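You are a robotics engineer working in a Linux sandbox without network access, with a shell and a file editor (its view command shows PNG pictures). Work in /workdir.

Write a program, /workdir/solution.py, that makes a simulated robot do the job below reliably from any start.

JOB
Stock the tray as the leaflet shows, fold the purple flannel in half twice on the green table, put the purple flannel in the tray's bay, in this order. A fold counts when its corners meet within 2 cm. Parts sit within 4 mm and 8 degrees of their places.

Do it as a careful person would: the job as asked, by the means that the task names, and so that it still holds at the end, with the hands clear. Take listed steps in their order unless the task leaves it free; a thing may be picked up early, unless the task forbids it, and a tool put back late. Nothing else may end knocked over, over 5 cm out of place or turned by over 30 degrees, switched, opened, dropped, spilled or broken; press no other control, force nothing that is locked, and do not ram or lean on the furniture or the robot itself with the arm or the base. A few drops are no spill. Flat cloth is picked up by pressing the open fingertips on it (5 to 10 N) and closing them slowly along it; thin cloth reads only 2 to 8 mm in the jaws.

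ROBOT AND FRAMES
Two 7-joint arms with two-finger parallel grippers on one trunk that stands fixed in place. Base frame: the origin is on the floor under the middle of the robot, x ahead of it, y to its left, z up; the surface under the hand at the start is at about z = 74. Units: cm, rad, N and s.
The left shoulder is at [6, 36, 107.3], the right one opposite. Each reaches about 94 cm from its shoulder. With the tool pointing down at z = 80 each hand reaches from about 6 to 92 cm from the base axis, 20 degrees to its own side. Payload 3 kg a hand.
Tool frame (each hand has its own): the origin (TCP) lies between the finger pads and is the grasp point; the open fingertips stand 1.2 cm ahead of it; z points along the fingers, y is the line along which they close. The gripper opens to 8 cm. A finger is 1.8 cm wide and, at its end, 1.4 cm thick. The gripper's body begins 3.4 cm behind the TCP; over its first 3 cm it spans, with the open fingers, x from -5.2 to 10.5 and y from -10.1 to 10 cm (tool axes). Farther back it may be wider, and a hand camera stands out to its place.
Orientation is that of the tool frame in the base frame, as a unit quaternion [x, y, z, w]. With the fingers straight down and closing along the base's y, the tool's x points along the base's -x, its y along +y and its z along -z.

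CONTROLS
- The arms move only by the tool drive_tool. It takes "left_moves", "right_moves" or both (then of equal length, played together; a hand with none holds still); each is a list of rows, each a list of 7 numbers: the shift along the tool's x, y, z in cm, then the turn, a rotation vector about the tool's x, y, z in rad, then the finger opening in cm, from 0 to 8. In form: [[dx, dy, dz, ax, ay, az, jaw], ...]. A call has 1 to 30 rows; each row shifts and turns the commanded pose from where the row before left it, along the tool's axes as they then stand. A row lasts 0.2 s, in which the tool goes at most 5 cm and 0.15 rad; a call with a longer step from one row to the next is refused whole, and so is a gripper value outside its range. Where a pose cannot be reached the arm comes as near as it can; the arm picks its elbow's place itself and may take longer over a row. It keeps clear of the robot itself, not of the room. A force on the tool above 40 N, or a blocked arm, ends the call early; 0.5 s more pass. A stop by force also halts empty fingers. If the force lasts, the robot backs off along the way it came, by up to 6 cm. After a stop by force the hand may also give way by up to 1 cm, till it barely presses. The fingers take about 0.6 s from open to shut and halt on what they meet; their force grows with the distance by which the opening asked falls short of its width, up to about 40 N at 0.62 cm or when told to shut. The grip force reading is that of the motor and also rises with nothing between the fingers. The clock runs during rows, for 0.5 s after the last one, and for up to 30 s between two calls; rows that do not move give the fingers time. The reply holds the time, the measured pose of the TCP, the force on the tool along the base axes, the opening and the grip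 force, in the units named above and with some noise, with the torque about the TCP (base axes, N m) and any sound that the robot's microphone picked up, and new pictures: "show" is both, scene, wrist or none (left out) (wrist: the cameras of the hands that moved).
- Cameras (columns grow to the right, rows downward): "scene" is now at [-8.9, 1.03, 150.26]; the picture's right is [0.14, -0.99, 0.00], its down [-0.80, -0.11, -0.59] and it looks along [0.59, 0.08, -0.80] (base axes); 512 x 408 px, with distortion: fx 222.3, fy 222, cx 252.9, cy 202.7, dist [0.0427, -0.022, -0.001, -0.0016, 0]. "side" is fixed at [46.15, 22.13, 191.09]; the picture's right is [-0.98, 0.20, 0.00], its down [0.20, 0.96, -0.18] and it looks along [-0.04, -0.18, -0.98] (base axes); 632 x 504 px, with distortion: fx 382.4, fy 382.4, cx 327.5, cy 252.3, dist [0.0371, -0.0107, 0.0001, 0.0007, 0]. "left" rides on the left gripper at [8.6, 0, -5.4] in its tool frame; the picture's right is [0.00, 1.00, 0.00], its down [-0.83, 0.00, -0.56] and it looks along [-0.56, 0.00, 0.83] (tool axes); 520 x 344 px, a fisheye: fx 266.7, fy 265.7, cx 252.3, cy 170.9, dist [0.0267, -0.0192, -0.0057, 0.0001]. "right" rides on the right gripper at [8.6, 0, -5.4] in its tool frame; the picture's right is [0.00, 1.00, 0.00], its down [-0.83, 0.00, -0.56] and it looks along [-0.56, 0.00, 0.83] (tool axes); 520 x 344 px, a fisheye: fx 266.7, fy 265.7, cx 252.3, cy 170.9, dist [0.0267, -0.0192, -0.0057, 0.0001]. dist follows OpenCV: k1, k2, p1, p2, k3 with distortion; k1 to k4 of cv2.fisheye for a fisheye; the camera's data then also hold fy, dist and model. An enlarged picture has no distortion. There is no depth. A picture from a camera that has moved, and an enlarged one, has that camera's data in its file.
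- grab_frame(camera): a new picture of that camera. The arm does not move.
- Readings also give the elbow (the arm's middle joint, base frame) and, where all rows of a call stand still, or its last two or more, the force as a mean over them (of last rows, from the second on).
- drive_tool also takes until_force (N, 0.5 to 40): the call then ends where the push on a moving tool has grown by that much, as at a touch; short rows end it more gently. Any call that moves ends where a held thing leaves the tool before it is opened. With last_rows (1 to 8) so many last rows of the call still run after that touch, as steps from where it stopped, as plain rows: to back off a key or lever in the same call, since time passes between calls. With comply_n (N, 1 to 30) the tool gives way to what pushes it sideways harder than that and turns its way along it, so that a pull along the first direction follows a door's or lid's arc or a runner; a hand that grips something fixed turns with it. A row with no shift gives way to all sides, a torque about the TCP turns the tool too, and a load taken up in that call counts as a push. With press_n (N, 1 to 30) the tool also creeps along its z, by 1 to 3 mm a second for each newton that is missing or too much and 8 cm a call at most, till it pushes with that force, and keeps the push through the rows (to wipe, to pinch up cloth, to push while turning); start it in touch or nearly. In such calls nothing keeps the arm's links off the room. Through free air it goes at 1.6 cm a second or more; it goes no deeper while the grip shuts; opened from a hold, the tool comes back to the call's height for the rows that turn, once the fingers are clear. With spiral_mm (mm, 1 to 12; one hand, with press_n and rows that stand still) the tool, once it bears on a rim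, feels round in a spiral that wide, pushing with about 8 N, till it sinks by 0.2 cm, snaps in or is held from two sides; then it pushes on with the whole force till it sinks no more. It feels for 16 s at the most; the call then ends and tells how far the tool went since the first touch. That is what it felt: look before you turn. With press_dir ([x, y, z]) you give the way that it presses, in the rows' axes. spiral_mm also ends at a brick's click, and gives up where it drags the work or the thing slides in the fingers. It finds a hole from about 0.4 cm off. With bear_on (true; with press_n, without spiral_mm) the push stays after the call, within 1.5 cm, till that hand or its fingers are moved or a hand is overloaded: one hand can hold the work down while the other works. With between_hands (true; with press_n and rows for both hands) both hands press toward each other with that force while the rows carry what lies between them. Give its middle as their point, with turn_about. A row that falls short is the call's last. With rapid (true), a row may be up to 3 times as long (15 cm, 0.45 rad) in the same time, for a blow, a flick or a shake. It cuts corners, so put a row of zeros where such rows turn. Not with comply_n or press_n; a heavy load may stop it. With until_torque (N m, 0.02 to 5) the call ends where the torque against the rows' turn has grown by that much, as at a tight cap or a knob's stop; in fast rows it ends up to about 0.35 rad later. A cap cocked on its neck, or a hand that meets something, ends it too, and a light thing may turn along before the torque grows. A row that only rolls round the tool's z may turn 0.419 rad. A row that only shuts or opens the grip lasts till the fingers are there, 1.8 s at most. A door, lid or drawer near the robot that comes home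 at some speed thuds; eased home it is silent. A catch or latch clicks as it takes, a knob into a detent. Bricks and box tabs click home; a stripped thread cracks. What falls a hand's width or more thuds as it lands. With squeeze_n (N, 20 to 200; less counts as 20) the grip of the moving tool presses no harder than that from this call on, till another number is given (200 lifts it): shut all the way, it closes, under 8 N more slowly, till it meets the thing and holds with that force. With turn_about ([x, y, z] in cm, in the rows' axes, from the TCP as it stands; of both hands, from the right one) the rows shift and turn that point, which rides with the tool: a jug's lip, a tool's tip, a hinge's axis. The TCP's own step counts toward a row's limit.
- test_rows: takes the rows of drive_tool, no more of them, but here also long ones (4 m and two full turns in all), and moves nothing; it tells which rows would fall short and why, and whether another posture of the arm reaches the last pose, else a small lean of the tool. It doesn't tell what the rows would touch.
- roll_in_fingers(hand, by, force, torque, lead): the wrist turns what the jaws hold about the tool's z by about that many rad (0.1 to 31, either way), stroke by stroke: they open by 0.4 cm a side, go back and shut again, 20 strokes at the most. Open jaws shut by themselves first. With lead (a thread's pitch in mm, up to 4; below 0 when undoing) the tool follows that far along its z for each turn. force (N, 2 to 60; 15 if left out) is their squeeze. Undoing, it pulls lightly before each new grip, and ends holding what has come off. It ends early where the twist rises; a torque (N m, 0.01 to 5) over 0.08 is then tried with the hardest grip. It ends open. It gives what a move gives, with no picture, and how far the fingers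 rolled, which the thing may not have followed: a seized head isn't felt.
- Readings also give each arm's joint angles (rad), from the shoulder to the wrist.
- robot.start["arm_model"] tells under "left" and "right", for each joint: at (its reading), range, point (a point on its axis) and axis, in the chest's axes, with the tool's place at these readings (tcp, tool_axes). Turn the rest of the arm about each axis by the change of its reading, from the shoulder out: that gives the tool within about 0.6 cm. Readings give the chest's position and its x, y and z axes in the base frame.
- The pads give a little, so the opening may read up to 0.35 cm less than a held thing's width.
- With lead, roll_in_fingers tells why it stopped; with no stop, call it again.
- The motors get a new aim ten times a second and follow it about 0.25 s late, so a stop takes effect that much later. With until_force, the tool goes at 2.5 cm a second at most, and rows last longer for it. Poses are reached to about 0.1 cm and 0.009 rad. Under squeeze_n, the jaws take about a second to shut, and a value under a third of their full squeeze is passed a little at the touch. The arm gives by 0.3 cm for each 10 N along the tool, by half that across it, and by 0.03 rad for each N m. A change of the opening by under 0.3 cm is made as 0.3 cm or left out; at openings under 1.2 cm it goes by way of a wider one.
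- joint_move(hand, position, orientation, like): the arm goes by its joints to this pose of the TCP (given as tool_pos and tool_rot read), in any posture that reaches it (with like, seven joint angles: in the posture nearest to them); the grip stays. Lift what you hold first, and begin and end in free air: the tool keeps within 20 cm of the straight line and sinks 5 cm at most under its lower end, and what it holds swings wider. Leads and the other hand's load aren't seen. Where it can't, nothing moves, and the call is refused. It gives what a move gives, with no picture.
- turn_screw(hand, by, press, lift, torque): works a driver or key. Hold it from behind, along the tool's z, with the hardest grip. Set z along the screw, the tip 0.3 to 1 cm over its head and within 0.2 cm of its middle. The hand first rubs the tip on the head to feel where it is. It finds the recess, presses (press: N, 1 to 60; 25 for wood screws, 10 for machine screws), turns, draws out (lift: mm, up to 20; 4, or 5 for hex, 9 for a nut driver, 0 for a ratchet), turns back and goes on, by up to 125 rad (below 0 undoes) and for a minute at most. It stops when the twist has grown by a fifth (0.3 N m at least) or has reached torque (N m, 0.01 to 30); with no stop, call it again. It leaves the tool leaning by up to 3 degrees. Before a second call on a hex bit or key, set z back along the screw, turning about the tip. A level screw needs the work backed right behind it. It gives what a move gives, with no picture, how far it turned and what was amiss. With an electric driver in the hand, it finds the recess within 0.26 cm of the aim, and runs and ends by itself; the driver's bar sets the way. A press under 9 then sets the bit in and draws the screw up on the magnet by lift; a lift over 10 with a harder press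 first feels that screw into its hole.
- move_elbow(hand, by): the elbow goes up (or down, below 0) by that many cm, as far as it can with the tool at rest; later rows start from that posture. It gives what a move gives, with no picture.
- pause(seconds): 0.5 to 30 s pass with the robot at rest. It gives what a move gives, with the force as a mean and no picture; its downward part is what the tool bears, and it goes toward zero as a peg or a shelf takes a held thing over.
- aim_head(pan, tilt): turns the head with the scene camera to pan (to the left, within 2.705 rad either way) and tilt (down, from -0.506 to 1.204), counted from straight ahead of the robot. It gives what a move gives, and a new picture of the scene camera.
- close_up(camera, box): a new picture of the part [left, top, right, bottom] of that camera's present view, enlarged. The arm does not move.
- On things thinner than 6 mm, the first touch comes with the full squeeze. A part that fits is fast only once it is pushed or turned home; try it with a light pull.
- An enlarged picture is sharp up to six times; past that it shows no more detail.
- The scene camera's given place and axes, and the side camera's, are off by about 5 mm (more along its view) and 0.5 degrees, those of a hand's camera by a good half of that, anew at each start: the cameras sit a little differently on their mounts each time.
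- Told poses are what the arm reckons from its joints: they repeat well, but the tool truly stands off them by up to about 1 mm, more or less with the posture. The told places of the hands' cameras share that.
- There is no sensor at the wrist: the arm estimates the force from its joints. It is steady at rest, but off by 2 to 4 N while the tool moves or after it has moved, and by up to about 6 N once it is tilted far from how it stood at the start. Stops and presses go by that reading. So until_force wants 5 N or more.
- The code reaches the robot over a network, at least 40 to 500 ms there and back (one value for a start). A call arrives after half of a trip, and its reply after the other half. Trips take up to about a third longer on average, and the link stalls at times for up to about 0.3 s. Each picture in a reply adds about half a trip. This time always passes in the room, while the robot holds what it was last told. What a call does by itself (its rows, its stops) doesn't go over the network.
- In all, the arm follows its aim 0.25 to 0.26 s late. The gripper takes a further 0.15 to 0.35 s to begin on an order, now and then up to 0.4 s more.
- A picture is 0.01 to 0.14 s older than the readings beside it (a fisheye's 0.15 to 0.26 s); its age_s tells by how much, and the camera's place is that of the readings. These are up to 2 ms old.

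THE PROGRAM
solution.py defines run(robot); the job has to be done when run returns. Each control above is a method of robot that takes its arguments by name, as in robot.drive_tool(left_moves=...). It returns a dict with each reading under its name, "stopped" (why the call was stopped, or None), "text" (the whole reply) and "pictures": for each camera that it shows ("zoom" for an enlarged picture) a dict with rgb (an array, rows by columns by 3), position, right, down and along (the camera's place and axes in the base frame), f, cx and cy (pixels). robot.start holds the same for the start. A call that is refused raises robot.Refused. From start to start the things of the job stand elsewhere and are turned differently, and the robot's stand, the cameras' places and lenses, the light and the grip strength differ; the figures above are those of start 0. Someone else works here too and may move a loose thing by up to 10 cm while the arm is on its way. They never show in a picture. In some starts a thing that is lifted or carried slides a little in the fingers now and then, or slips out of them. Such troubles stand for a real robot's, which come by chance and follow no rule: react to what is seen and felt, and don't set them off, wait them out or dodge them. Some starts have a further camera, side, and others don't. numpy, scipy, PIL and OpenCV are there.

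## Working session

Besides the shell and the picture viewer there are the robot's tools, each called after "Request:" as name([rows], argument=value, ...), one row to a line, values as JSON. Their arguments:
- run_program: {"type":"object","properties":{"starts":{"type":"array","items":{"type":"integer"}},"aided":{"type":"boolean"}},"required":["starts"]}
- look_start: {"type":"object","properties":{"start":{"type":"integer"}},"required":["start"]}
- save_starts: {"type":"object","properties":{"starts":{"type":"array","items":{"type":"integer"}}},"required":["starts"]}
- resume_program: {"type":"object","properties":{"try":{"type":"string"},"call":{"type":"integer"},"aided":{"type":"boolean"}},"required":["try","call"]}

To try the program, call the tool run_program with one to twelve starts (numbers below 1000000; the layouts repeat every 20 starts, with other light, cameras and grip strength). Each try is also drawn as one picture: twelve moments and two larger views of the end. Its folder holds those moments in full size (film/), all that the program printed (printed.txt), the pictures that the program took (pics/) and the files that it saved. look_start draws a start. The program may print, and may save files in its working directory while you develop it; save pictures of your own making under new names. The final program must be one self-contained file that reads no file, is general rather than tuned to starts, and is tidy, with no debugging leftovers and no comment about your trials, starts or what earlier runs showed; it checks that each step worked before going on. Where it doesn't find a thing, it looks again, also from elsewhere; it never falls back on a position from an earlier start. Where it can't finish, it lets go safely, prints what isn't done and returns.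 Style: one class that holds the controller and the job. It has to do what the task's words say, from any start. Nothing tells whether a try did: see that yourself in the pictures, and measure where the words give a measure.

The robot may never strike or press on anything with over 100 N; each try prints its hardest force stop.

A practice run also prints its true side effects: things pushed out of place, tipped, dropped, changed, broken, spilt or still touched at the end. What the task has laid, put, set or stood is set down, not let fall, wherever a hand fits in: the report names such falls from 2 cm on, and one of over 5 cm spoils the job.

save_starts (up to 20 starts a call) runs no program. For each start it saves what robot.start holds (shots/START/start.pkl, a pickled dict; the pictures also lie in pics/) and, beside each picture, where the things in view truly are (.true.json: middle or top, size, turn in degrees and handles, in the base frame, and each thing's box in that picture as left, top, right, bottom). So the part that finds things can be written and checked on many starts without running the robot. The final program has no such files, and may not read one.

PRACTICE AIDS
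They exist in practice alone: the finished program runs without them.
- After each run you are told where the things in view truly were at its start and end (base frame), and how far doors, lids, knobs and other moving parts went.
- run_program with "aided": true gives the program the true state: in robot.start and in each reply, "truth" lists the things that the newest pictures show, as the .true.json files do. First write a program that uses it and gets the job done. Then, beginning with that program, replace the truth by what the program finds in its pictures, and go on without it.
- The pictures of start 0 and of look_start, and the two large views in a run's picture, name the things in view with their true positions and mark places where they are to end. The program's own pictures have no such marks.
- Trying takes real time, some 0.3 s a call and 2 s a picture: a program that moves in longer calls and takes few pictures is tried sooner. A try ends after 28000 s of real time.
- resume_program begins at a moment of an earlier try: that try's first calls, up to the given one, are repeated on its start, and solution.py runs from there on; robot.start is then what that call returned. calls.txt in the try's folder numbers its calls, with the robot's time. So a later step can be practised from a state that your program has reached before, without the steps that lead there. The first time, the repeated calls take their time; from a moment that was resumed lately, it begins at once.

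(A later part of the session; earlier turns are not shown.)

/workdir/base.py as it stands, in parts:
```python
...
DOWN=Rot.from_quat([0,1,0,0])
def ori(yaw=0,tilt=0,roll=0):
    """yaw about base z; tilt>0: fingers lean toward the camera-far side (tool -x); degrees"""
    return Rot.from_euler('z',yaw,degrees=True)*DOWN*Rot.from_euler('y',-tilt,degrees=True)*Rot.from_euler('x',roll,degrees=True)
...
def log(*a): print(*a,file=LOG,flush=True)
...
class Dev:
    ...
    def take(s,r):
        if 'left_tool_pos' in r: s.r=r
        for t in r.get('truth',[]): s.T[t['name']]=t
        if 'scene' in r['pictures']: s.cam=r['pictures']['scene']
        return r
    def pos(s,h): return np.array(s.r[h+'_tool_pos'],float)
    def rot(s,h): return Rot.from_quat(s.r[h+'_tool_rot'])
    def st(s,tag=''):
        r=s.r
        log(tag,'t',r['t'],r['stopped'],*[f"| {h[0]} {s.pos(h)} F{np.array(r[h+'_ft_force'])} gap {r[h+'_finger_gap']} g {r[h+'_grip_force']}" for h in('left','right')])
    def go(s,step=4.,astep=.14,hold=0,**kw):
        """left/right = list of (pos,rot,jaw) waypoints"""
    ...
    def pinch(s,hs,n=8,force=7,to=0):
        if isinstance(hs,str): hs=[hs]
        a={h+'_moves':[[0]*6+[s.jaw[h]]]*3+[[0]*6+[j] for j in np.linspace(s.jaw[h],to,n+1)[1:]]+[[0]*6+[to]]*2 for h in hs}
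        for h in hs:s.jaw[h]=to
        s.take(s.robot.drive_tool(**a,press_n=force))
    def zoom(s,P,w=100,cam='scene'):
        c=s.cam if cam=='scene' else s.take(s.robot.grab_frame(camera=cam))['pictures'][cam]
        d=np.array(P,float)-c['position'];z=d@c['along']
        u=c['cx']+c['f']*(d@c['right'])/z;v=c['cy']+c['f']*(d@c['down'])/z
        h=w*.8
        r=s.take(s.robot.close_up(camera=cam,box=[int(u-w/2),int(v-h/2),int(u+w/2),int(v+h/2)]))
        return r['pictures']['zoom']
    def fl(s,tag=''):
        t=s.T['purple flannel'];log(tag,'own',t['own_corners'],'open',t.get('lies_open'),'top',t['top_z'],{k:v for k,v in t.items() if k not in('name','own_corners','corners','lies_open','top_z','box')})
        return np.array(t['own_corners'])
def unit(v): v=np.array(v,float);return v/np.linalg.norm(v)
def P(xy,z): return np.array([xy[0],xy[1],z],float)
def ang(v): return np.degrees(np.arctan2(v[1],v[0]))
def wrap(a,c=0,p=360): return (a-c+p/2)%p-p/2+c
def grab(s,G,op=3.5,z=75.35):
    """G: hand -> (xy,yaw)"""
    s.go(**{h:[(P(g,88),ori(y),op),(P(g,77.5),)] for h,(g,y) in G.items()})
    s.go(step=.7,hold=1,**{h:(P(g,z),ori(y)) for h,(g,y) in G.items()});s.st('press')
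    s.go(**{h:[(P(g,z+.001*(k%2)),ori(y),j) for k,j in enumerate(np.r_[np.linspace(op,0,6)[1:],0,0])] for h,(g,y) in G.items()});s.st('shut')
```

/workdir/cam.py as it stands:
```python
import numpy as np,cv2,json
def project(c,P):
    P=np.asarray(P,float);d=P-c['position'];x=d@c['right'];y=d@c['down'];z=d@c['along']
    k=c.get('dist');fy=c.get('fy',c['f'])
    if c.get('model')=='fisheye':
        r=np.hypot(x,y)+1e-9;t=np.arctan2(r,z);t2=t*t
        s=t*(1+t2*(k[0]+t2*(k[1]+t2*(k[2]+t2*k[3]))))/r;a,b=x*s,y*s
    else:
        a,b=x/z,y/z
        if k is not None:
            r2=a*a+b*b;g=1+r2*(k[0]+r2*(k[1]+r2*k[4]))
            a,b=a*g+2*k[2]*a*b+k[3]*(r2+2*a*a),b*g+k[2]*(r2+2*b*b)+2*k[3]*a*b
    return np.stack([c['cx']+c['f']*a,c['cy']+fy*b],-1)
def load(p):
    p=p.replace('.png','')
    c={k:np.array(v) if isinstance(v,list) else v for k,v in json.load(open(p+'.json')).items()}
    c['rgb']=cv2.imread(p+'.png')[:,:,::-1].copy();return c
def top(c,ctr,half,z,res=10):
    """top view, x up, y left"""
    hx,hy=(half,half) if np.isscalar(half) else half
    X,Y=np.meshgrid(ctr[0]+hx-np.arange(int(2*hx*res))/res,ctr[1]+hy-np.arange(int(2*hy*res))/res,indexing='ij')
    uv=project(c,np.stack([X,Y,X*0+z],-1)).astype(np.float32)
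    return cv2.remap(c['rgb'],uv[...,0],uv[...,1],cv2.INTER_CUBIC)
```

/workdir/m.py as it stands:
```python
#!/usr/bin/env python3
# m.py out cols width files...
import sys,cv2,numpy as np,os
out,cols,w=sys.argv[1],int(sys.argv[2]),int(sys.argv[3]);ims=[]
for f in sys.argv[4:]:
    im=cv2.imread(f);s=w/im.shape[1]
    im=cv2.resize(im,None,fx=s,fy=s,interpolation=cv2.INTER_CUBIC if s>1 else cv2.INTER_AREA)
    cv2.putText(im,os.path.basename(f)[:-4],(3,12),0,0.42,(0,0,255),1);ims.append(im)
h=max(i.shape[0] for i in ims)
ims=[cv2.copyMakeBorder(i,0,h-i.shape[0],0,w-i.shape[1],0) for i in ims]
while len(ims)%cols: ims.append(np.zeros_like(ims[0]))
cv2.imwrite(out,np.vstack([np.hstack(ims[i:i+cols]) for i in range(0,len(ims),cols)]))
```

View /workdir/v/a.png

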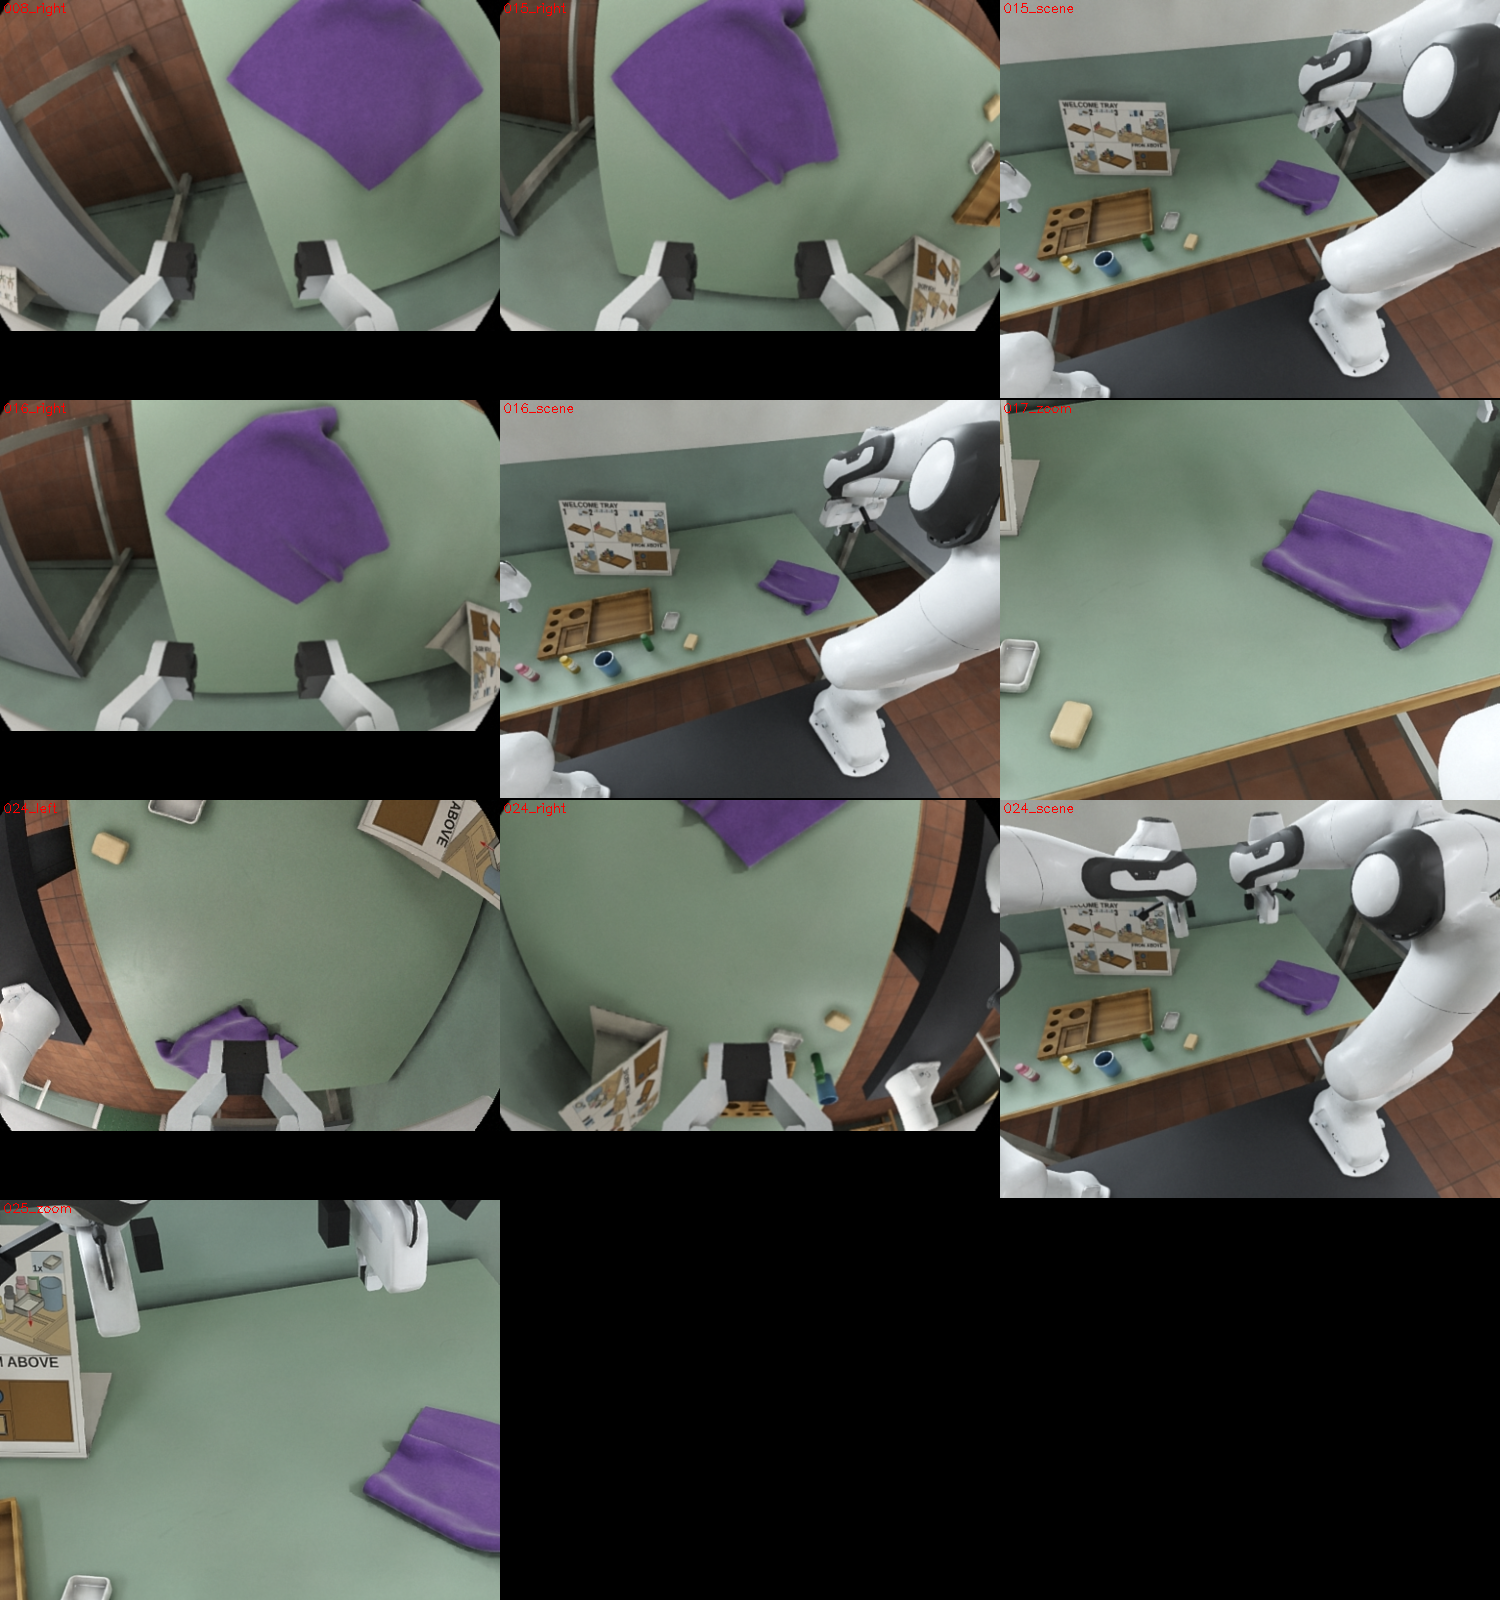

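```bash
cd /workdir; cat runs/006_start6/calls.txt | head -9; cat > e4.py <<'E'
def run(robot):
    s=Dev(robot)
    for op in (8,3.5,0):
        s.go(right=[([55,-20,90],DOWN,op),([55,-20,76.5],)],hold=2)
        for z in (75.4,75.1): s.go(right=([55,-20,z],),step=.5,hold=3);s.st(f'table {op} {z}')
        s.go(right=([55,-20,80],))
    for k,(ins,op,mode) in enumerate([(1.5,3.5,'a'),(2,4,'a'),(2,4,'p'),(2.5,5,'a'),(2,4,'b'),(1.5,3,'p')]):
        s.go(right=([55,-45,95],DOWN,op),show='wrist')
        C=s.fl()[:,:2];m=np.array(s.T['purple flannel']['centre'])[:2]
        d=unit(m-C[2]);g=C[2]+d*ins;y=wrap(ang(d)-90,0,180)
        log('-----',ins,op,mode,g)
        if mode=='a': grab(s,{'right':(g,y)},op)
        else:
            s.go(right=[(P(g,85),ori(y)),(P(g,77.5),)])
            s.go(step=.7,hold=1,right=(P(g,75.35),));s.st('press')
            if mode=='p': s.pinch('right',n=4)
            else: s.go(right=[(P(g,75.35+.001*(k%2)),ori(y),j) for k,j in enumerate(np.r_[np.linspace(op,.35,10)[1:],.35,.35])])
            s.st('shut')
        s.go(right=(P(g+d*2,83),),step=2,hold=1);s.st('lift')
        c=s.take(robot.close_up(camera='right',box=[190,215,320,320]))
        s.take(robot.grab_frame(camera='right'));log('corner in tool',s.rot('right').inv().apply(s.fl()[2]-s.pos('right')))
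        s.go(right=[(P(g,76.2),),(None,None,op),(P(g,76.21),),(P(g,76.2),),(P(g,85),)],step=2)
E
cat base.py e4.py > solution.py
```

```text
1 3.0 s drive_tool
2 4.2 s aim_head
3 6.6 s drive_tool
4 8.2 s drive_tool
5 10.9 s drive_tool
6 14.5 s drive_tool
7 17.3 s drive_tool
8 21.3 s drive_tool
9 22.6 s drive_tool
```

Request:
resume_program(try="006_start6", call=7, aided=true)

```text
start 6: the program ran to its end; ended at 149 s after 60 calls; force stops 0; side effects: none; picture: runs/007_start6/film.png
truly, at the start (base frame, cm): little green bottle middle [43.8, 15.6, 78.0], turned 133.0 degrees; little pink bottle middle [43.4, 50.2, 78.0], turned -17.0 degrees; little black bottle middle [45.4, 57.9, 78.0], turned 121.0 degrees; little yellow bottle middle [42.5, 38.5, 78.0], turned -16.0 degrees; blue tumbler middle [39.0, 27.2, 78.0], turned -111.0 degrees; soap dish middle [52.8, 7.6, 75.0], turned -112.0 degrees; guest soap middle [41.6, 1.8, 75.2], turned -121.0 degrees; purple flannel middle [54.8, -29.4, 75.6], its own corners [[49.4, -26.8, 74.3], [51.0, -42.8, 74.4], [57.0, -39.6, 74.3], [64.0, -19.9, 74.3]], 39% lying open; green table top [73.4, 5.0, 74.0], turned -90.0 degrees; tray's bay top [60.4, 24.8, 74.6], turned -90.0 degrees; welcome tray middle [60.4, 32.0, 75.4], turned -90.0 degrees
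truly, at the end (base frame, cm): little green bottle middle [43.8, 15.6, 78.0], turned 133.0 degrees; little pink bottle middle [43.4, 50.2, 78.0], turned -17.0 degrees; little black bottle middle [45.4, 57.9, 78.0], turned 121.0 degrees; little yellow bottle middle [42.5, 38.5, 78.0], turned -16.0 degrees; blue tumbler middle [39.0, 27.2, 78.0], turned -111.0 degrees; soap dish middle [52.8, 7.6, 75.0], turned -112.0 degrees; guest soap middle [41.6, 1.8, 75.2], turned -121.0 degrees; purple flannel middle [59.0, -48.7, 74.5], its own corners [[43.9, -42.6, 74.3], [54.8, -68.0, 74.4], [79.1, -52.4, 74.3], [65.7, -33.7, 74.3]], 89% lying open; green table top [73.4, 5.0, 74.0], turned -90.0 degrees; tray's bay top [60.4, 24.8, 74.6], turned -90.0 degrees; welcome tray middle [60.4, 32.0, 75.4], turned -90.0 degrees
```

```bash
cd /workdir; d=$(ls -d runs/* | tail -1); cat $d/log.txt | sed 's/| l .*| r/| r/; s/top.*//'; python3 m.py v/a.png 3 400 $d/pics/*zoom.png
```

```text
table 8 75.4 t 23.3 None | r [ 54.98 -20.03  75.4 ] F[0.7 0.4 1.7] gap 7.96 g 0.0
table 8 75.1 t 24.7 None | r [ 55.05 -19.97  75.25] F[ 1.  -0.5  4.5] gap 7.96 g 0.4
table 3.5 75.4 t 30.0 None | r [ 55.01 -20.02  75.46] F[0.4 1.3 1.5] gap 3.44 g 0.1
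table 3.5 75.1 t 31.4 None | r [ 55.02 -20.01  75.27] F[-0.7  0.4  5.9] gap 3.44 g 0.0
table 0 75.4 t 36.5 None | r [ 55.05 -19.97  75.38] F[-0.1  3.1  2.5] gap 0.0 g 30.9
table 0 75.1 t 37.9 None | r [ 55.05 -19.97  75.27] F[0.1 1.8 4.5] gap 0.0 g 30.6
 own [[44.1, -42.4, 74.3], [47.9, -68.0, 74.4], [71.4, -51.0, 74.3], [57.8, -30.6, 74.3]] open 0.81 
----- 1.5 3.5 a [ 69.92 -50.76]
press t 46.0 None | r [ 69.97 -50.77  75.62] F[-2.3 -0.1  6.7] gap 3.52 g 0.5
shut t 48.4 None | r [ 69.96 -50.75  75.61] F[-2.2  0.2 10.6] gap 0.28 g 30.4
lift t 49.9 None | r [ 67.85 -50.43  82.5 ] F[0.9 2.  0.8] gap 0.24 g 29.3
 own [[44.1, -42.4, 74.3], [48.7, -67.9, 74.4], [67.9, -50.4, 81.2], [58.8, -31.3, 74.3]] open 0.8 
corner in tool [-0.03 -0.04  1.3 ]
 own [[44.1, -42.4, 74.3], [48.7, -67.9, 74.4], [72.3, -51.2, 74.5], [58.8, -31.3, 74.3]] open 0.83 
----- 2 4 a [ 70.33 -50.88]
press t 61.4 None | r [ 70.39 -50.84  75.6 ] F[0.2 1.3 7.5] gap 3.96 g 0.2
shut t 63.8 None | r [ 70.33 -50.91  75.58] F[0.5 1.7 9.4] gap 0.4 g 32.3
lift t 65.3 None | r [ 68.2  -50.59  82.58] F[ 1.8  1.2 -1.4] gap 0.38 g 31.8
 own [[44.0, -42.3, 74.3], [50.0, -67.8, 74.4], [68.3, -50.6, 81.2], [60.5, -32.2, 74.3]] open 0.79 
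corner in tool [-0.01 -0.09  1.38]
 own [[44.0, -42.3, 74.3], [50.0, -67.8, 74.4], [73.4, -51.4, 74.3], [60.4, -32.2, 74.3]] open 0.84 
----- 2 4 p [ 71.43 -51.07]
press t 76.6 None | r [ 71.49 -51.04  75.57] F[-0.8  0.8  7.1] gap 3.98 g 0.3
shut t 85.2 None | r [ 71.48 -51.08  75.57] F[2.9 1.4 7. ] gap 0.36 g 40.5
lift t 86.8 None | r [ 69.42 -50.67  82.72] F[0.8 1.1 0.1] gap 0.36 g 39.7
 own [[44.0, -42.3, 74.3], [51.3, -67.8, 74.4], [69.5, -50.8, 81.4], [61.8, -32.7, 74.3]] open 0.8 
corner in tool [ 0.13 -0.1   1.32]
 own [[44.0, -42.3, 74.3], [51.2, -67.8, 74.4], [75.0, -51.7, 74.3], [61.8, -32.7, 74.3]] open 0.85 
----- 2.5 5 a [ 72.53 -51.29]
press t 98.3 None | r [ 72.54 -51.32  75.59] F[0.  1.2 6.1] gap 4.96 g 0.2
shut t 105.9 None | r [ 72.64 -51.31  75.56] F[-0.8  1.7  9.9] gap 0.72 g 4.7
lift t 107.4 None | r [ 70.44 -50.88  82.51] F[-0.1  0.6  0.7] gap 0.42 g 40.2
 own [[44.0, -42.4, 74.3], [53.0, -68.0, 74.4], [70.6, -50.9, 81.1], [63.7, -33.3, 74.3]] open 0.81 
corner in tool [ 0.   -0.17  1.41]
 own [[44.0, -42.4, 74.3], [53.0, -68.0, 74.4], [72.8, -51.3, 74.3], [63.7, -33.3, 74.3]] open 0.86 
----- 2 4 b [ 70.83 -50.96]
press t 119.3 None | r [ 70.94 -50.99  75.78] F[0.5 0.9 9.6] gap 4.0 g 0.0
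shut t 122.5 None | r [ 70.93 -50.95  75.74] F[ 1.3  0.6 14.3] gap 0.4 g 0.0
lift t 124.6 None | r [ 68.71 -50.56  82.16] F[0.7 1.  1.2] gap 0.4 g 0.0
 own [[43.9, -42.5, 74.3], [54.1, -68.0, 74.4], [73.6, -50.7, 74.3], [64.9, -33.5, 74.3]] open 0.86 
corner in tool [-0.59 -4.94  7.81]
 own [[43.9, -42.5, 74.3], [54.1, -68.0, 74.4], [75.1, -50.7, 74.3], [64.9, -33.5, 74.3]] open 0.87 
----- 1.5 3 p [ 73.61 -50.52]
press t 135.9 None | r [ 73.76 -50.5   75.73] F[1.7 0.6 8.6] gap 2.98 g 0.0
shut t 143.7 None | r [ 73.79 -50.5   75.76] F[2.5 0.2 7.4] gap 0.0 g 15.4
lift t 145.4 None | r [ 71.48 -50.34  82.63] F[1.3 0.8 1. ] gap 0.0 g 14.9
 own [[43.9, -42.6, 74.3], [54.8, -68.0, 74.4], [75.6, -50.8, 74.3], [65.7, -33.7, 74.3]] open 0.87 
corner in tool [-0.01 -4.13  8.34]
```

View /workdir/v/a.png

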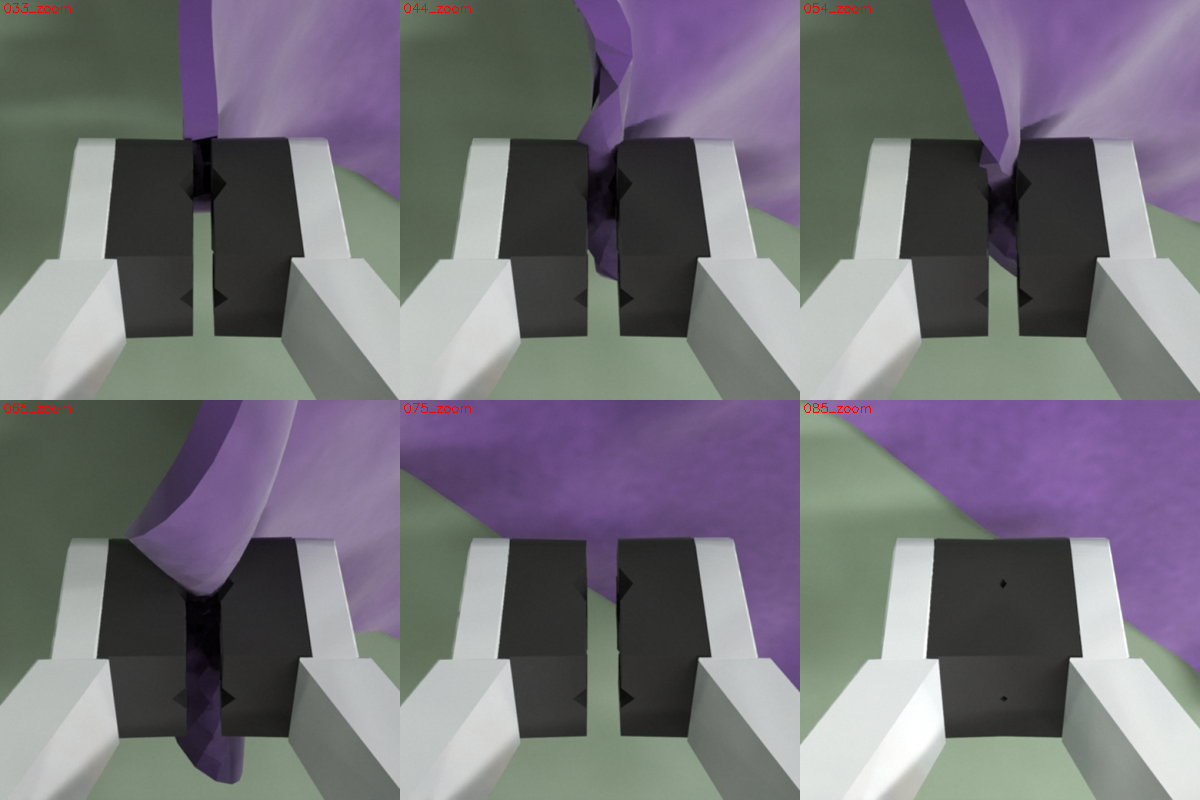

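```bash
cd /workdir; d=runs/007_start6/pics; ls $d/*right.png | tr '\n' ' '; python3 - <<'E'
from cam import *
import glob
fs=sorted(glob.glob('runs/007_start6/pics/*right.png'))[1:]
ims=[]
for f in fs:
    c=load(f)
    if c['position'][2]>95:
        im=top(c,[62,-50],22,74.3,9)[:,:,::-1].copy();cv2.putText(im,f[-13:-4],(3,12),0,.4,(0,0,255));ims.append(im)
print(len(ims));ims=ims[-6:]
cv2.imwrite('v/a.png',np.vstack([np.hstack(ims[:3]),np.hstack(ims[3:6])]))
E
```

```text
runs/007_start6/pics/010_right.png runs/007_start6/pics/026_right.png runs/007_start6/pics/034_right.png runs/007_start6/pics/037_right.png runs/007_start6/pics/045_right.png runs/007_start6/pics/047_right.png runs/007_start6/pics/055_right.png runs/007_start6/pics/058_right.png runs/007_start6/pics/066_right.png runs/007_start6/pics/068_right.png runs/007_start6/pics/076_right.png runs/007_start6/pics/078_right.png runs/007_start6/pics/086_right.png 6
```

View /workdir/v/a.png

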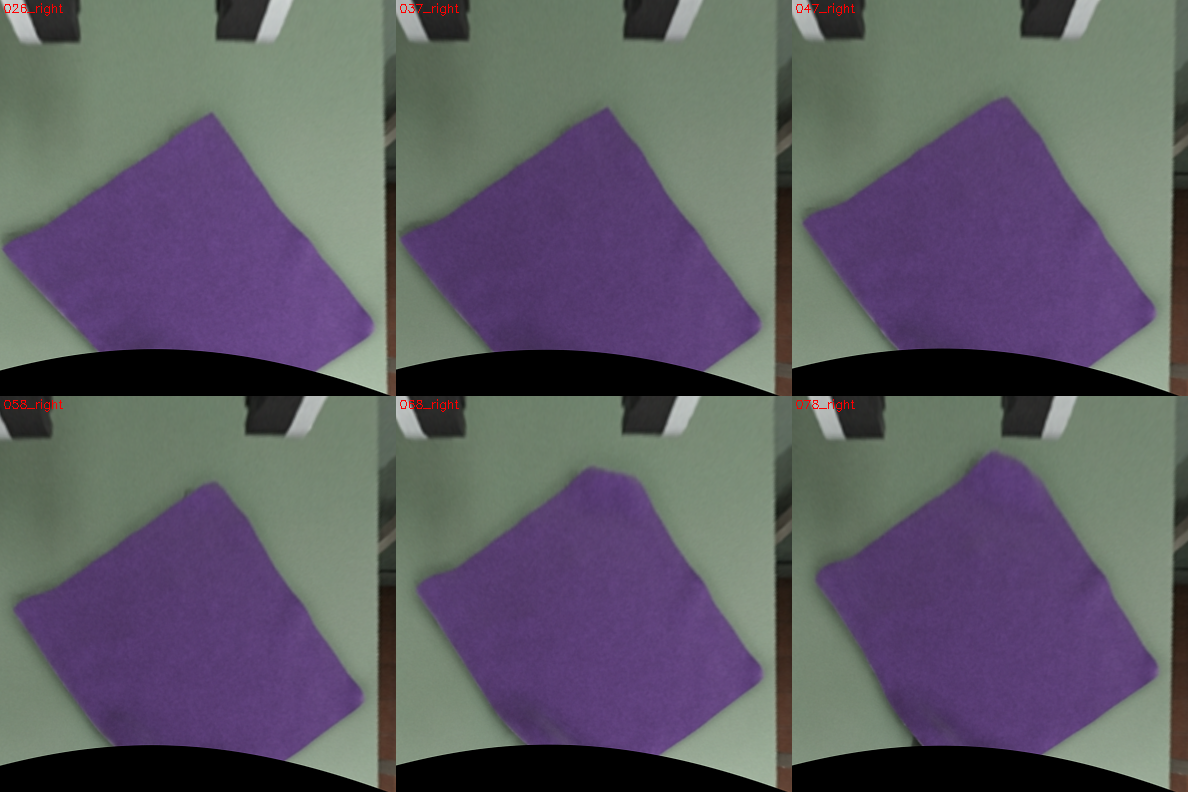

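```bash
cd /workdir; cat >> base.py <<'E'
def lean(R,d,deg):
    """tilt so that the fingers point toward horizontal direction d"""
    return Rot.from_rotvec(np.radians(deg)*np.array([d[1],-d[0],0.]))*R
def nip(s,G,bite=4,out=.5,z=75.35,still=1.,n=8,roll=0,show=None):
    """G: hand -> (tip,d,yaw)"""
    op=bite+out
    g={h:t+d*(bite-op/2) for h,(t,d,y) in G.items()};R={h:lean(ori(y),d,roll) for h,(t,d,y) in G.items()}
    s.go(**{h:[(P(g[h],86),R[h],op),(P(g[h],z+2),)] for h in G})
    s.go(step=.7,hold=1,**{h:(P(g[h],z),R[h]) for h in G});s.st('press')
    s.go(**{h:[(P(g[h]+G[h][1]*still*(op/2-.2)*min(1,(k+1)/n),z+.001*(k%2)),R[h],op*max(0,1-(k+1)/n)) for k in range(n+3)] for h in G},**({'show':show} if show else {}));s.st('shut')
    return {h:g[h]+G[h][1]*still*(op/2-.2) for h in G}
def letgo(s,D,op=4.5,shift=0,n=5,up=85,**kw):
    """D: hand -> inward dir; shift: +1 inner finger still, -1 outer finger still"""
    p={h:s.pos(h) for h in D}
    s.go(**{h:[(p[h]-P(D[h],0)*shift*op/2*min(1,(k+1)/n)+[0,0,.001*(k%2)],None,op*min(1,(k+1)/n)) for k in range(n+2)]+[(P(p[h][:2]-D[h]*shift*op/2,up),)] for h in D},**kw)
E
cat > e5.py <<'E'
def run(robot):
    s=Dev(robot)
    C=s.fl()[:,:2];m=np.array(s.T['purple flannel']['centre'])[:2]
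    d=unit(m-C[2]);y=wrap(ang(d)-90,0,180)
    g=nip(s,{'right':(C[2],d,y)})['right']
    e=np.array([60,-3]);dy=wrap(ang(g-e)-ang(d))*.7
    s.go(right=[(P(g,77),),(P(g-d*5,77),),(P(e+[3,-8],77),ori(y+dy)),(P(e,76.4),)],step=2,hold=1);s.st('drag')
    d=Rot.from_euler('z',dy,degrees=True).apply(P(d,0))[:2]
    letgo(s,{'right':d},shift=1)
    s.go(right=([42,-22,108],DOWN),show='wrist');C=s.fl()[:,:2]
    t=unit(C[1]-C[2]);n=np.array([-t[1],t[0]]);n*=np.sign(n@(C.mean(0)-C[1]))
    dl,dr=unit(t+n),unit(n-t)
    G={'left':(C[2],dl,wrap(ang(dl)-90,ang(t),180)),'right':(C[1],dr,wrap(ang(dr)-90,ang(-t),180))}
    log(G)
    s.go(left=(P(C[2],100),ori(G['left'][2])),right=(P(C[1],100),ori(G['right'][2])))
    g=nip(s,G)
    w=np.linalg.norm(g['left']-g['right']);log('w',w)
    s.go(left=(P(g['left'],82),),right=(P(g['right'],82),),step=2)
    s.go(left=([62,-3,107],ori(-90)),right=([62,-3-25,107],ori(90)),step=2.5,hold=4,show='both');s.st('hang');s.fl()
    s.zoom([62,-15,92],160)
E
cat base.py e5.py > solution.py
```

```text
(no output)
```

Request:
resume_program(try="006_start6", call=7, aided=true)

```text
start 6: the program ran to its end; ended at 56 s after 14 calls; force stops 0; side effects: hk face cloth is still touched; picture: runs/008_start6/film.png
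truly, at the start (base frame, cm): little green bottle middle [43.8, 15.6, 78.0], turned 133.0 degrees; little pink bottle middle [43.4, 50.2, 78.0], turned -17.0 degrees; little black bottle middle [45.4, 57.9, 78.0], turned 121.0 degrees; little yellow bottle middle [42.5, 38.5, 78.0], turned -16.0 degrees; blue tumbler middle [39.0, 27.2, 78.0], turned -111.0 degrees; soap dish middle [52.8, 7.6, 75.0], turned -112.0 degrees; guest soap middle [41.6, 1.8, 75.2], turned -121.0 degrees; purple flannel middle [54.8, -29.4, 75.6], its own corners [[49.4, -26.8, 74.3], [51.0, -42.8, 74.4], [57.0, -39.6, 74.3], [64.0, -19.9, 74.3]], 39% lying open; green table top [73.4, 5.0, 74.0], turned -90.0 degrees; tray's bay top [60.4, 24.8, 74.6], turned -90.0 degrees; welcome tray middle [60.4, 32.0, 75.4], turned -90.0 degrees
truly, at the end (base frame, cm): little green bottle middle [43.8, 15.6, 78.0], turned 133.0 degrees; little pink bottle middle [43.4, 50.2, 78.0], turned -17.0 degrees; little black bottle middle [45.4, 57.9, 78.0], turned 121.0 degrees; little yellow bottle middle [42.5, 38.5, 78.0], turned -16.0 degrees; blue tumbler middle [39.0, 27.2, 78.0], turned -111.0 degrees; soap dish middle [52.8, 7.6, 75.0], turned -112.0 degrees; guest soap middle [41.6, 1.8, 75.2], turned -121.0 degrees; purple flannel middle [61.2, -15.9, 93.6], its own corners [[62.3, -31.0, 79.5], [61.9, -27.8, 106.2], [62.0, -3.2, 106.0], [61.7, -1.7, 79.7]], 14% lying open; green table top [73.4, 5.0, 74.0], turned -90.0 degrees; tray's bay top [60.4, 24.8, 74.6], turned -90.0 degrees
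```

```bash
cd /workdir; d=$(ls -d runs/* | tail -1); cat $d/log.txt | sed 's/top.*//'; tail -1 $d/calls.txt; python3 m.py v/a.png 3 450 $(ls $d/pics/*.png | tail -5)
```

```text
 own [[44.1, -42.4, 74.3], [47.9, -68.0, 74.4], [71.4, -51.0, 74.3], [57.8, -30.6, 74.3]] open 0.81 
press t 22.5 None | l [ 39.97  40.07 107.97] F[ 1.3 -0.7 -0.3] gap 8.0 g 0.1 | r [ 69.71 -50.73  75.6 ] F[0.2 1.4 5.9] gap 4.48 g 0.9
shut t 25.2 None | l [ 39.97  40.08 107.96] F[ 1.2 -1.  -0.2] gap 8.0 g 0.0 | r [ 67.78 -50.44  75.57] F[ 4.   0.4 11.1] gap 0.56 g 4.8
drag t 32.6 None | l [ 39.98  40.06 107.96] F[ 1.  -1.6  0. ] gap 8.0 g 0.1 | r [59.98 -2.97 75.99] F[ 0.4 -0.6  0.3] gap 0.28 g 39.7
 own [[53.2, -41.5, 74.4], [76.4, -23.8, 74.4], [60.3, -0.4, 74.3], [47.5, -13.8, 74.3]] open 0.82 
{'left': (array([60.3, -0.4]), array([-0.18, -0.98]), np.float64(-10.470698852040975)), 'right': (array([ 76.4, -23.8]), array([-0.98,  0.18]), np.float64(79.52930114795905))}
press t 47.6 None | l [60.03 -2.15 75.57] F[ 1.2 -0.8  4.8] gap 4.48 g 0.0 | r [ 74.73 -23.57  75.59] F[-0.5  0.3  7.1] gap 4.54 g 0.3
shut t 50.4 None | l [59.68 -4.11 75.55] F[3.  1.7 7.5] gap 0.36 g 39.8 | r [ 72.82 -23.04  75.59] F[3.7 0.9 8.1] gap 0.36 g 39.9
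w 23.029685405457887
hang t 55.5 None | l [ 61.86  -3.1  107.06] F[ 1.  -3.9 -0.6] gap 0.32 g 40.5 | r [ 61.79 -27.89 107.04] F[0.3 2.5 0. ] gap 0.36 g 40.0
 own [[65.7, -30.4, 79.8], [61.9, -27.8, 106.2], [62.0, -3.2, 106.0], [61.8, -1.5, 79.7]] open 0.13 
21 55.7 s close_up
```

View /workdir/v/a.png

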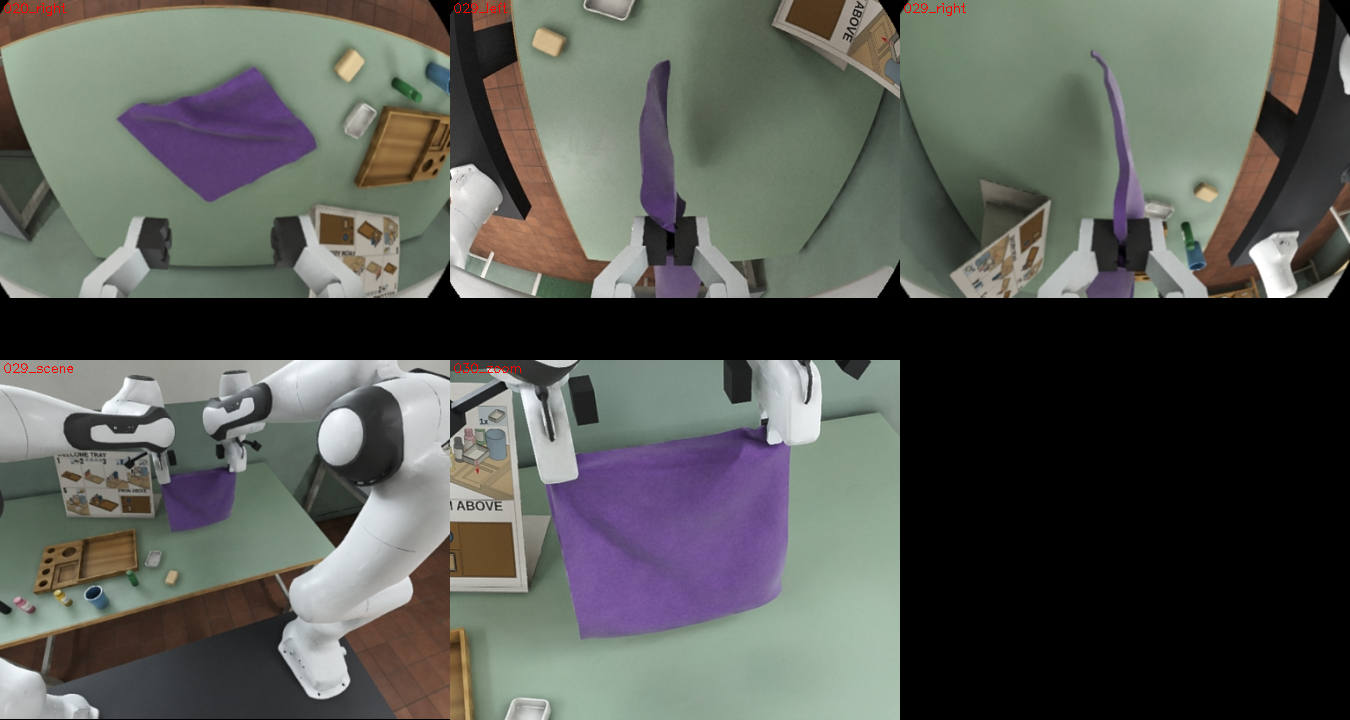

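```bash
cd /workdir; cat > e6.py <<'E'
def run(robot):
    s=Dev(robot)
    s.take(robot.aim_head(pan=-0.25,tilt=0.85))
    yl,yr=-4,-4-25
    def both(pts,**kw):
        s.go(left=[([x,yl,z],ori(-90-a)) for x,z,a in pts],right=[([x,yr,z],ori(90+a)) for x,z,a in pts],**kw)
    both([(68,106,0)],hold=5)
    both([(68,102.5,0),(64,99,0),(42,79,0),(39,77.5,0)],step=1.5,hold=2,show='both');s.st('laid');C=s.fl()
    s.zoom([55,-16,74],140)
    x0=39;x1=(C[0,0]+C[3,0])/2-2.3
    yl=C[3,1]-2.3;yr=C[0,1]+2.3;log(yl,yr)
    mid=(yl+yr)/2;yl=mid+12.4;yr=mid-12.4
    pts=[(x0+(x1-x0)*(1-np.cos(t))/2,77.3+10*np.sin(t),-45*max(0,t/np.pi*2-1)) for t in np.linspace(0,np.pi,13)[1:]]
    pts[-1]=(x1,76.8,-45)
    both(pts,step=2,hold=2,show='both');s.st('folded');s.fl()
    s.zoom([60,-16,74],120)
    letgo(s,{'left':unit([-1,-1]),'right':unit([-1,1])},shift=1)
    s.go(left=([45,35,105],DOWN),right=([48,-18,102],DOWN),show='wrist');s.fl()
    s.go(right=([48,-55,102],DOWN))
    s.zoom([60,-16,74],100)
E
cat base.py e6.py > solution.py
```

```text
(no output)
```

Request:
resume_program(try="008_start6", call=21, aided=true)

```text
start 6: the program ran to its end; ended at 82 s after 11 calls; force stops 0; side effects: none; picture: runs/009_start6/film.png
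truly, at the start (base frame, cm): little green bottle middle [43.8, 15.6, 78.0], turned 133.0 degrees; little pink bottle middle [43.4, 50.2, 78.0], turned -17.0 degrees; little black bottle middle [45.4, 57.9, 78.0], turned 121.0 degrees; little yellow bottle middle [42.5, 38.5, 78.0], turned -16.0 degrees; blue tumbler middle [39.0, 27.2, 78.0], turned -111.0 degrees; soap dish middle [52.8, 7.6, 75.0], turned -112.0 degrees; guest soap middle [41.6, 1.8, 75.2], turned -121.0 degrees; purple flannel middle [54.8, -29.4, 75.6], its own corners [[49.4, -26.8, 74.3], [51.0, -42.8, 74.4], [57.0, -39.6, 74.3], [64.0, -19.9, 74.3]], 39% lying open; green table top [73.4, 5.0, 74.0], turned -90.0 degrees; tray's bay top [60.4, 24.8, 74.6], turned -90.0 degrees; welcome tray middle [60.4, 32.0, 75.4], turned -90.0 degrees
truly, at the end (base frame, cm): little green bottle middle [43.8, 15.6, 78.0], turned 133.0 degrees; little pink bottle middle [43.4, 50.2, 78.0], turned -17.0 degrees; little black bottle middle [45.4, 57.9, 78.0], turned 121.0 degrees; little yellow bottle middle [42.5, 38.5, 78.0], turned -16.0 degrees; blue tumbler middle [39.0, 27.2, 78.0], turned -111.0 degrees; soap dish middle [52.8, 7.6, 75.0], turned -112.0 degrees; guest soap middle [41.6, 1.8, 75.2], turned -121.0 degrees; purple flannel middle [58.3, -15.8, 74.7], its own corners [[64.5, -30.8, 74.4], [65.6, -30.0, 74.6], [65.7, -1.4, 74.3], [64.1, -1.1, 74.5]], 53% lying open; green table top [73.4, 5.0, 74.0], turned -90.0 degrees; tray's bay top [60.4, 24.8, 74.6], turned -90.0 degrees; welcome tray middle [60.4, 32.0, 75.4], turned -90.0 degrees
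```

```bash
cd /workdir; d=$(ls -d runs/* | tail -1); cat $d/log.txt | sed 's/{.*//'; tail -1 $d/calls.txt; python3 m.py v/a.png 3 450 $(ls $d/pics/*.png | grep -v scene | tail -9)
```

```text
laid t 66.5 None | l [38.99 -3.91 77.54] F[ 2.2 -2.5  1.4] gap 0.32 g 39.9 | r [ 38.82 -29.28  77.67] F[1.8 0.6 0.7] gap 0.34 g 39.6
 own [[65.5, -30.9, 74.4], [38.9, -29.2, 76.8], [39.1, -4.0, 76.4], [64.2, -1.1, 74.6]] open 0.89 top 78.2 
-3.4 -28.599999999999998
folded t 72.5 None | l [62.58 -3.74 76.77] F[ 1.2 -2.7  1.1] gap 0.32 g 40.0 | r [ 62.57 -28.41  76.79] F[0.8 0.3 2.4] gap 0.32 g 40.1
 own [[64.4, -30.9, 74.4], [62.7, -28.4, 75.9], [62.6, -3.7, 75.7], [64.0, -1.1, 74.6]] open 0.5 top 77.1 
 own [[64.5, -30.8, 74.4], [65.6, -30.0, 74.6], [65.7, -1.4, 74.3], [64.1, -1.1, 74.5]] open 0.53 top 75.8 
32 81.9 s close_up
```

View /workdir/v/a.png

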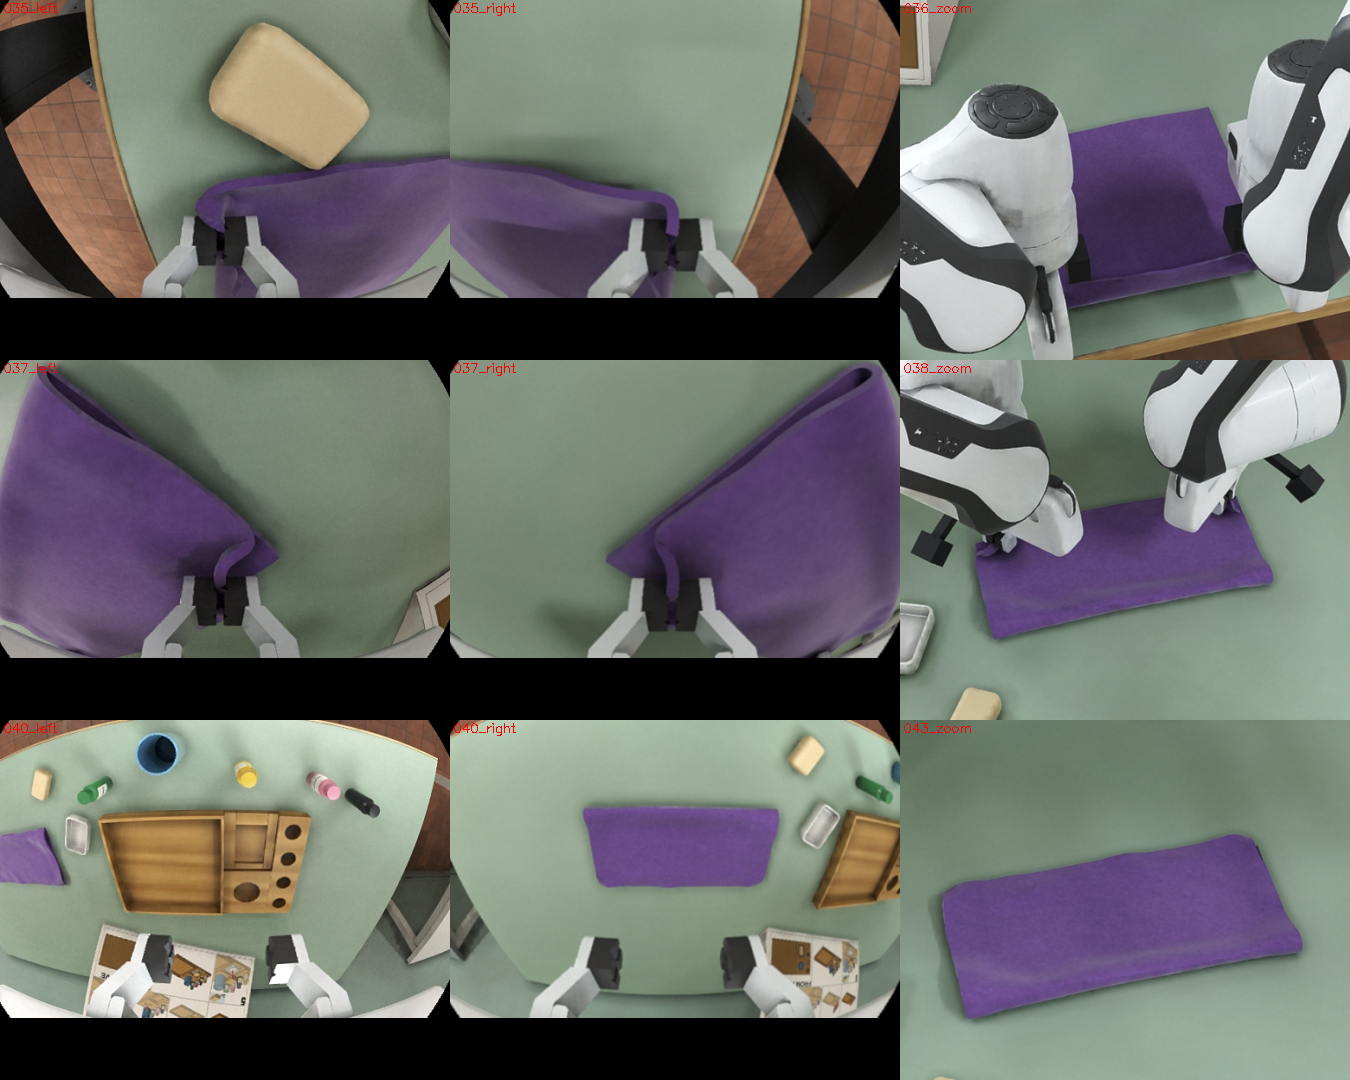

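```bash
cd /workdir; cat > e7.py <<'E'
def run(robot):
    s=Dev(robot)
    s.take(robot.grab_frame(camera='scene'))
    C=s.fl()
    d=np.array([0,1.]);tip=np.array([59.,-30.9])
    g=nip(s,{'right':(tip,d,0)},bite=4.5,out=.7,roll=6,z=75.45,show='wrist')['right']
    y1=-1.2-3.0
    pts=[(g[1]+(y1-g[1])*(1-np.cos(t))/2,76.3+t/np.pi*1.5+10*np.sin(t)) for t in np.linspace(0,np.pi,13)[1:]]
    s.go(right=[([g[0],y,z],ori(0)) for y,z in pts[:4]],step=2,show='wrist');s.fl();s.zoom([58,-20,78],100)
    s.go(right=[([g[0],y,z],lean(ori(0),-d,25*(k+1)/8)) for k,(y,z) in enumerate(pts[4:])],step=2,hold=2,show='wrist');s.fl();s.st('over');s.zoom([58,-10,76],100)
    letgo(s,{'right':-d},shift=1,op=6)
    s.go(right=([48,-10,100],DOWN),show='wrist');s.fl()
    s.go(right=([48,-50,102],DOWN))
    s.zoom([58,-10,74],70)
E
cat base.py e7.py > solution.py
```

```text
(no output)
```

Request:
resume_program(try="009_start6", call=32, aided=true)

```text
start 6: the program ran to its end; ended at 104 s after 12 calls; force stops 0; side effects: none; picture: runs/010_start6/film.png
truly, at the start (base frame, cm): little green bottle middle [43.8, 15.6, 78.0], turned 133.0 degrees; little pink bottle middle [43.4, 50.2, 78.0], turned -17.0 degrees; little black bottle middle [45.4, 57.9, 78.0], turned 121.0 degrees; little yellow bottle middle [42.5, 38.5, 78.0], turned -16.0 degrees; blue tumbler middle [39.0, 27.2, 78.0], turned -111.0 degrees; soap dish middle [52.8, 7.6, 75.0], turned -112.0 degrees; guest soap middle [41.6, 1.8, 75.2], turned -121.0 degrees; purple flannel middle [54.8, -29.4, 75.6], its own corners [[49.4, -26.8, 74.3], [51.0, -42.8, 74.4], [57.0, -39.6, 74.3], [64.0, -19.9, 74.3]], 39% lying open; green table top [73.4, 5.0, 74.0], turned -90.0 degrees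; tray's bay top [60.4, 24.8, 74.6], turned -90.0 degrees; welcome tray middle [60.4, 32.0, 75.4], turned -90.0 degrees
truly, at the end (base frame, cm): little green bottle middle [43.8, 15.6, 78.0], turned 133.0 degrees; little pink bottle middle [43.4, 50.2, 78.0], turned -17.0 degrees; little black bottle middle [45.4, 57.9, 78.0], turned 121.0 degrees; little yellow bottle middle [42.5, 38.5, 78.0], turned -16.0 degrees; blue tumbler middle [39.0, 27.2, 78.0], turned -111.0 degrees; soap dish middle [52.8, 7.6, 75.0], turned -112.0 degrees; guest soap middle [41.6, 1.8, 75.2], turned -121.0 degrees; purple flannel middle [58.5, -7.8, 75.3], its own corners [[64.9, -0.9, 76.2], [65.5, 0.6, 74.9], [66.4, -2.6, 74.3], [64.6, -2.2, 74.3]], 29% lying open; green table top [73.4, 5.0, 74.0], turned -90.0 degrees; tray's bay top [60.4, 24.8, 74.6], turned -90.0 degrees; welcome tray middle [60.4, 32.0, 75.4], turned -90.0 degrees
```

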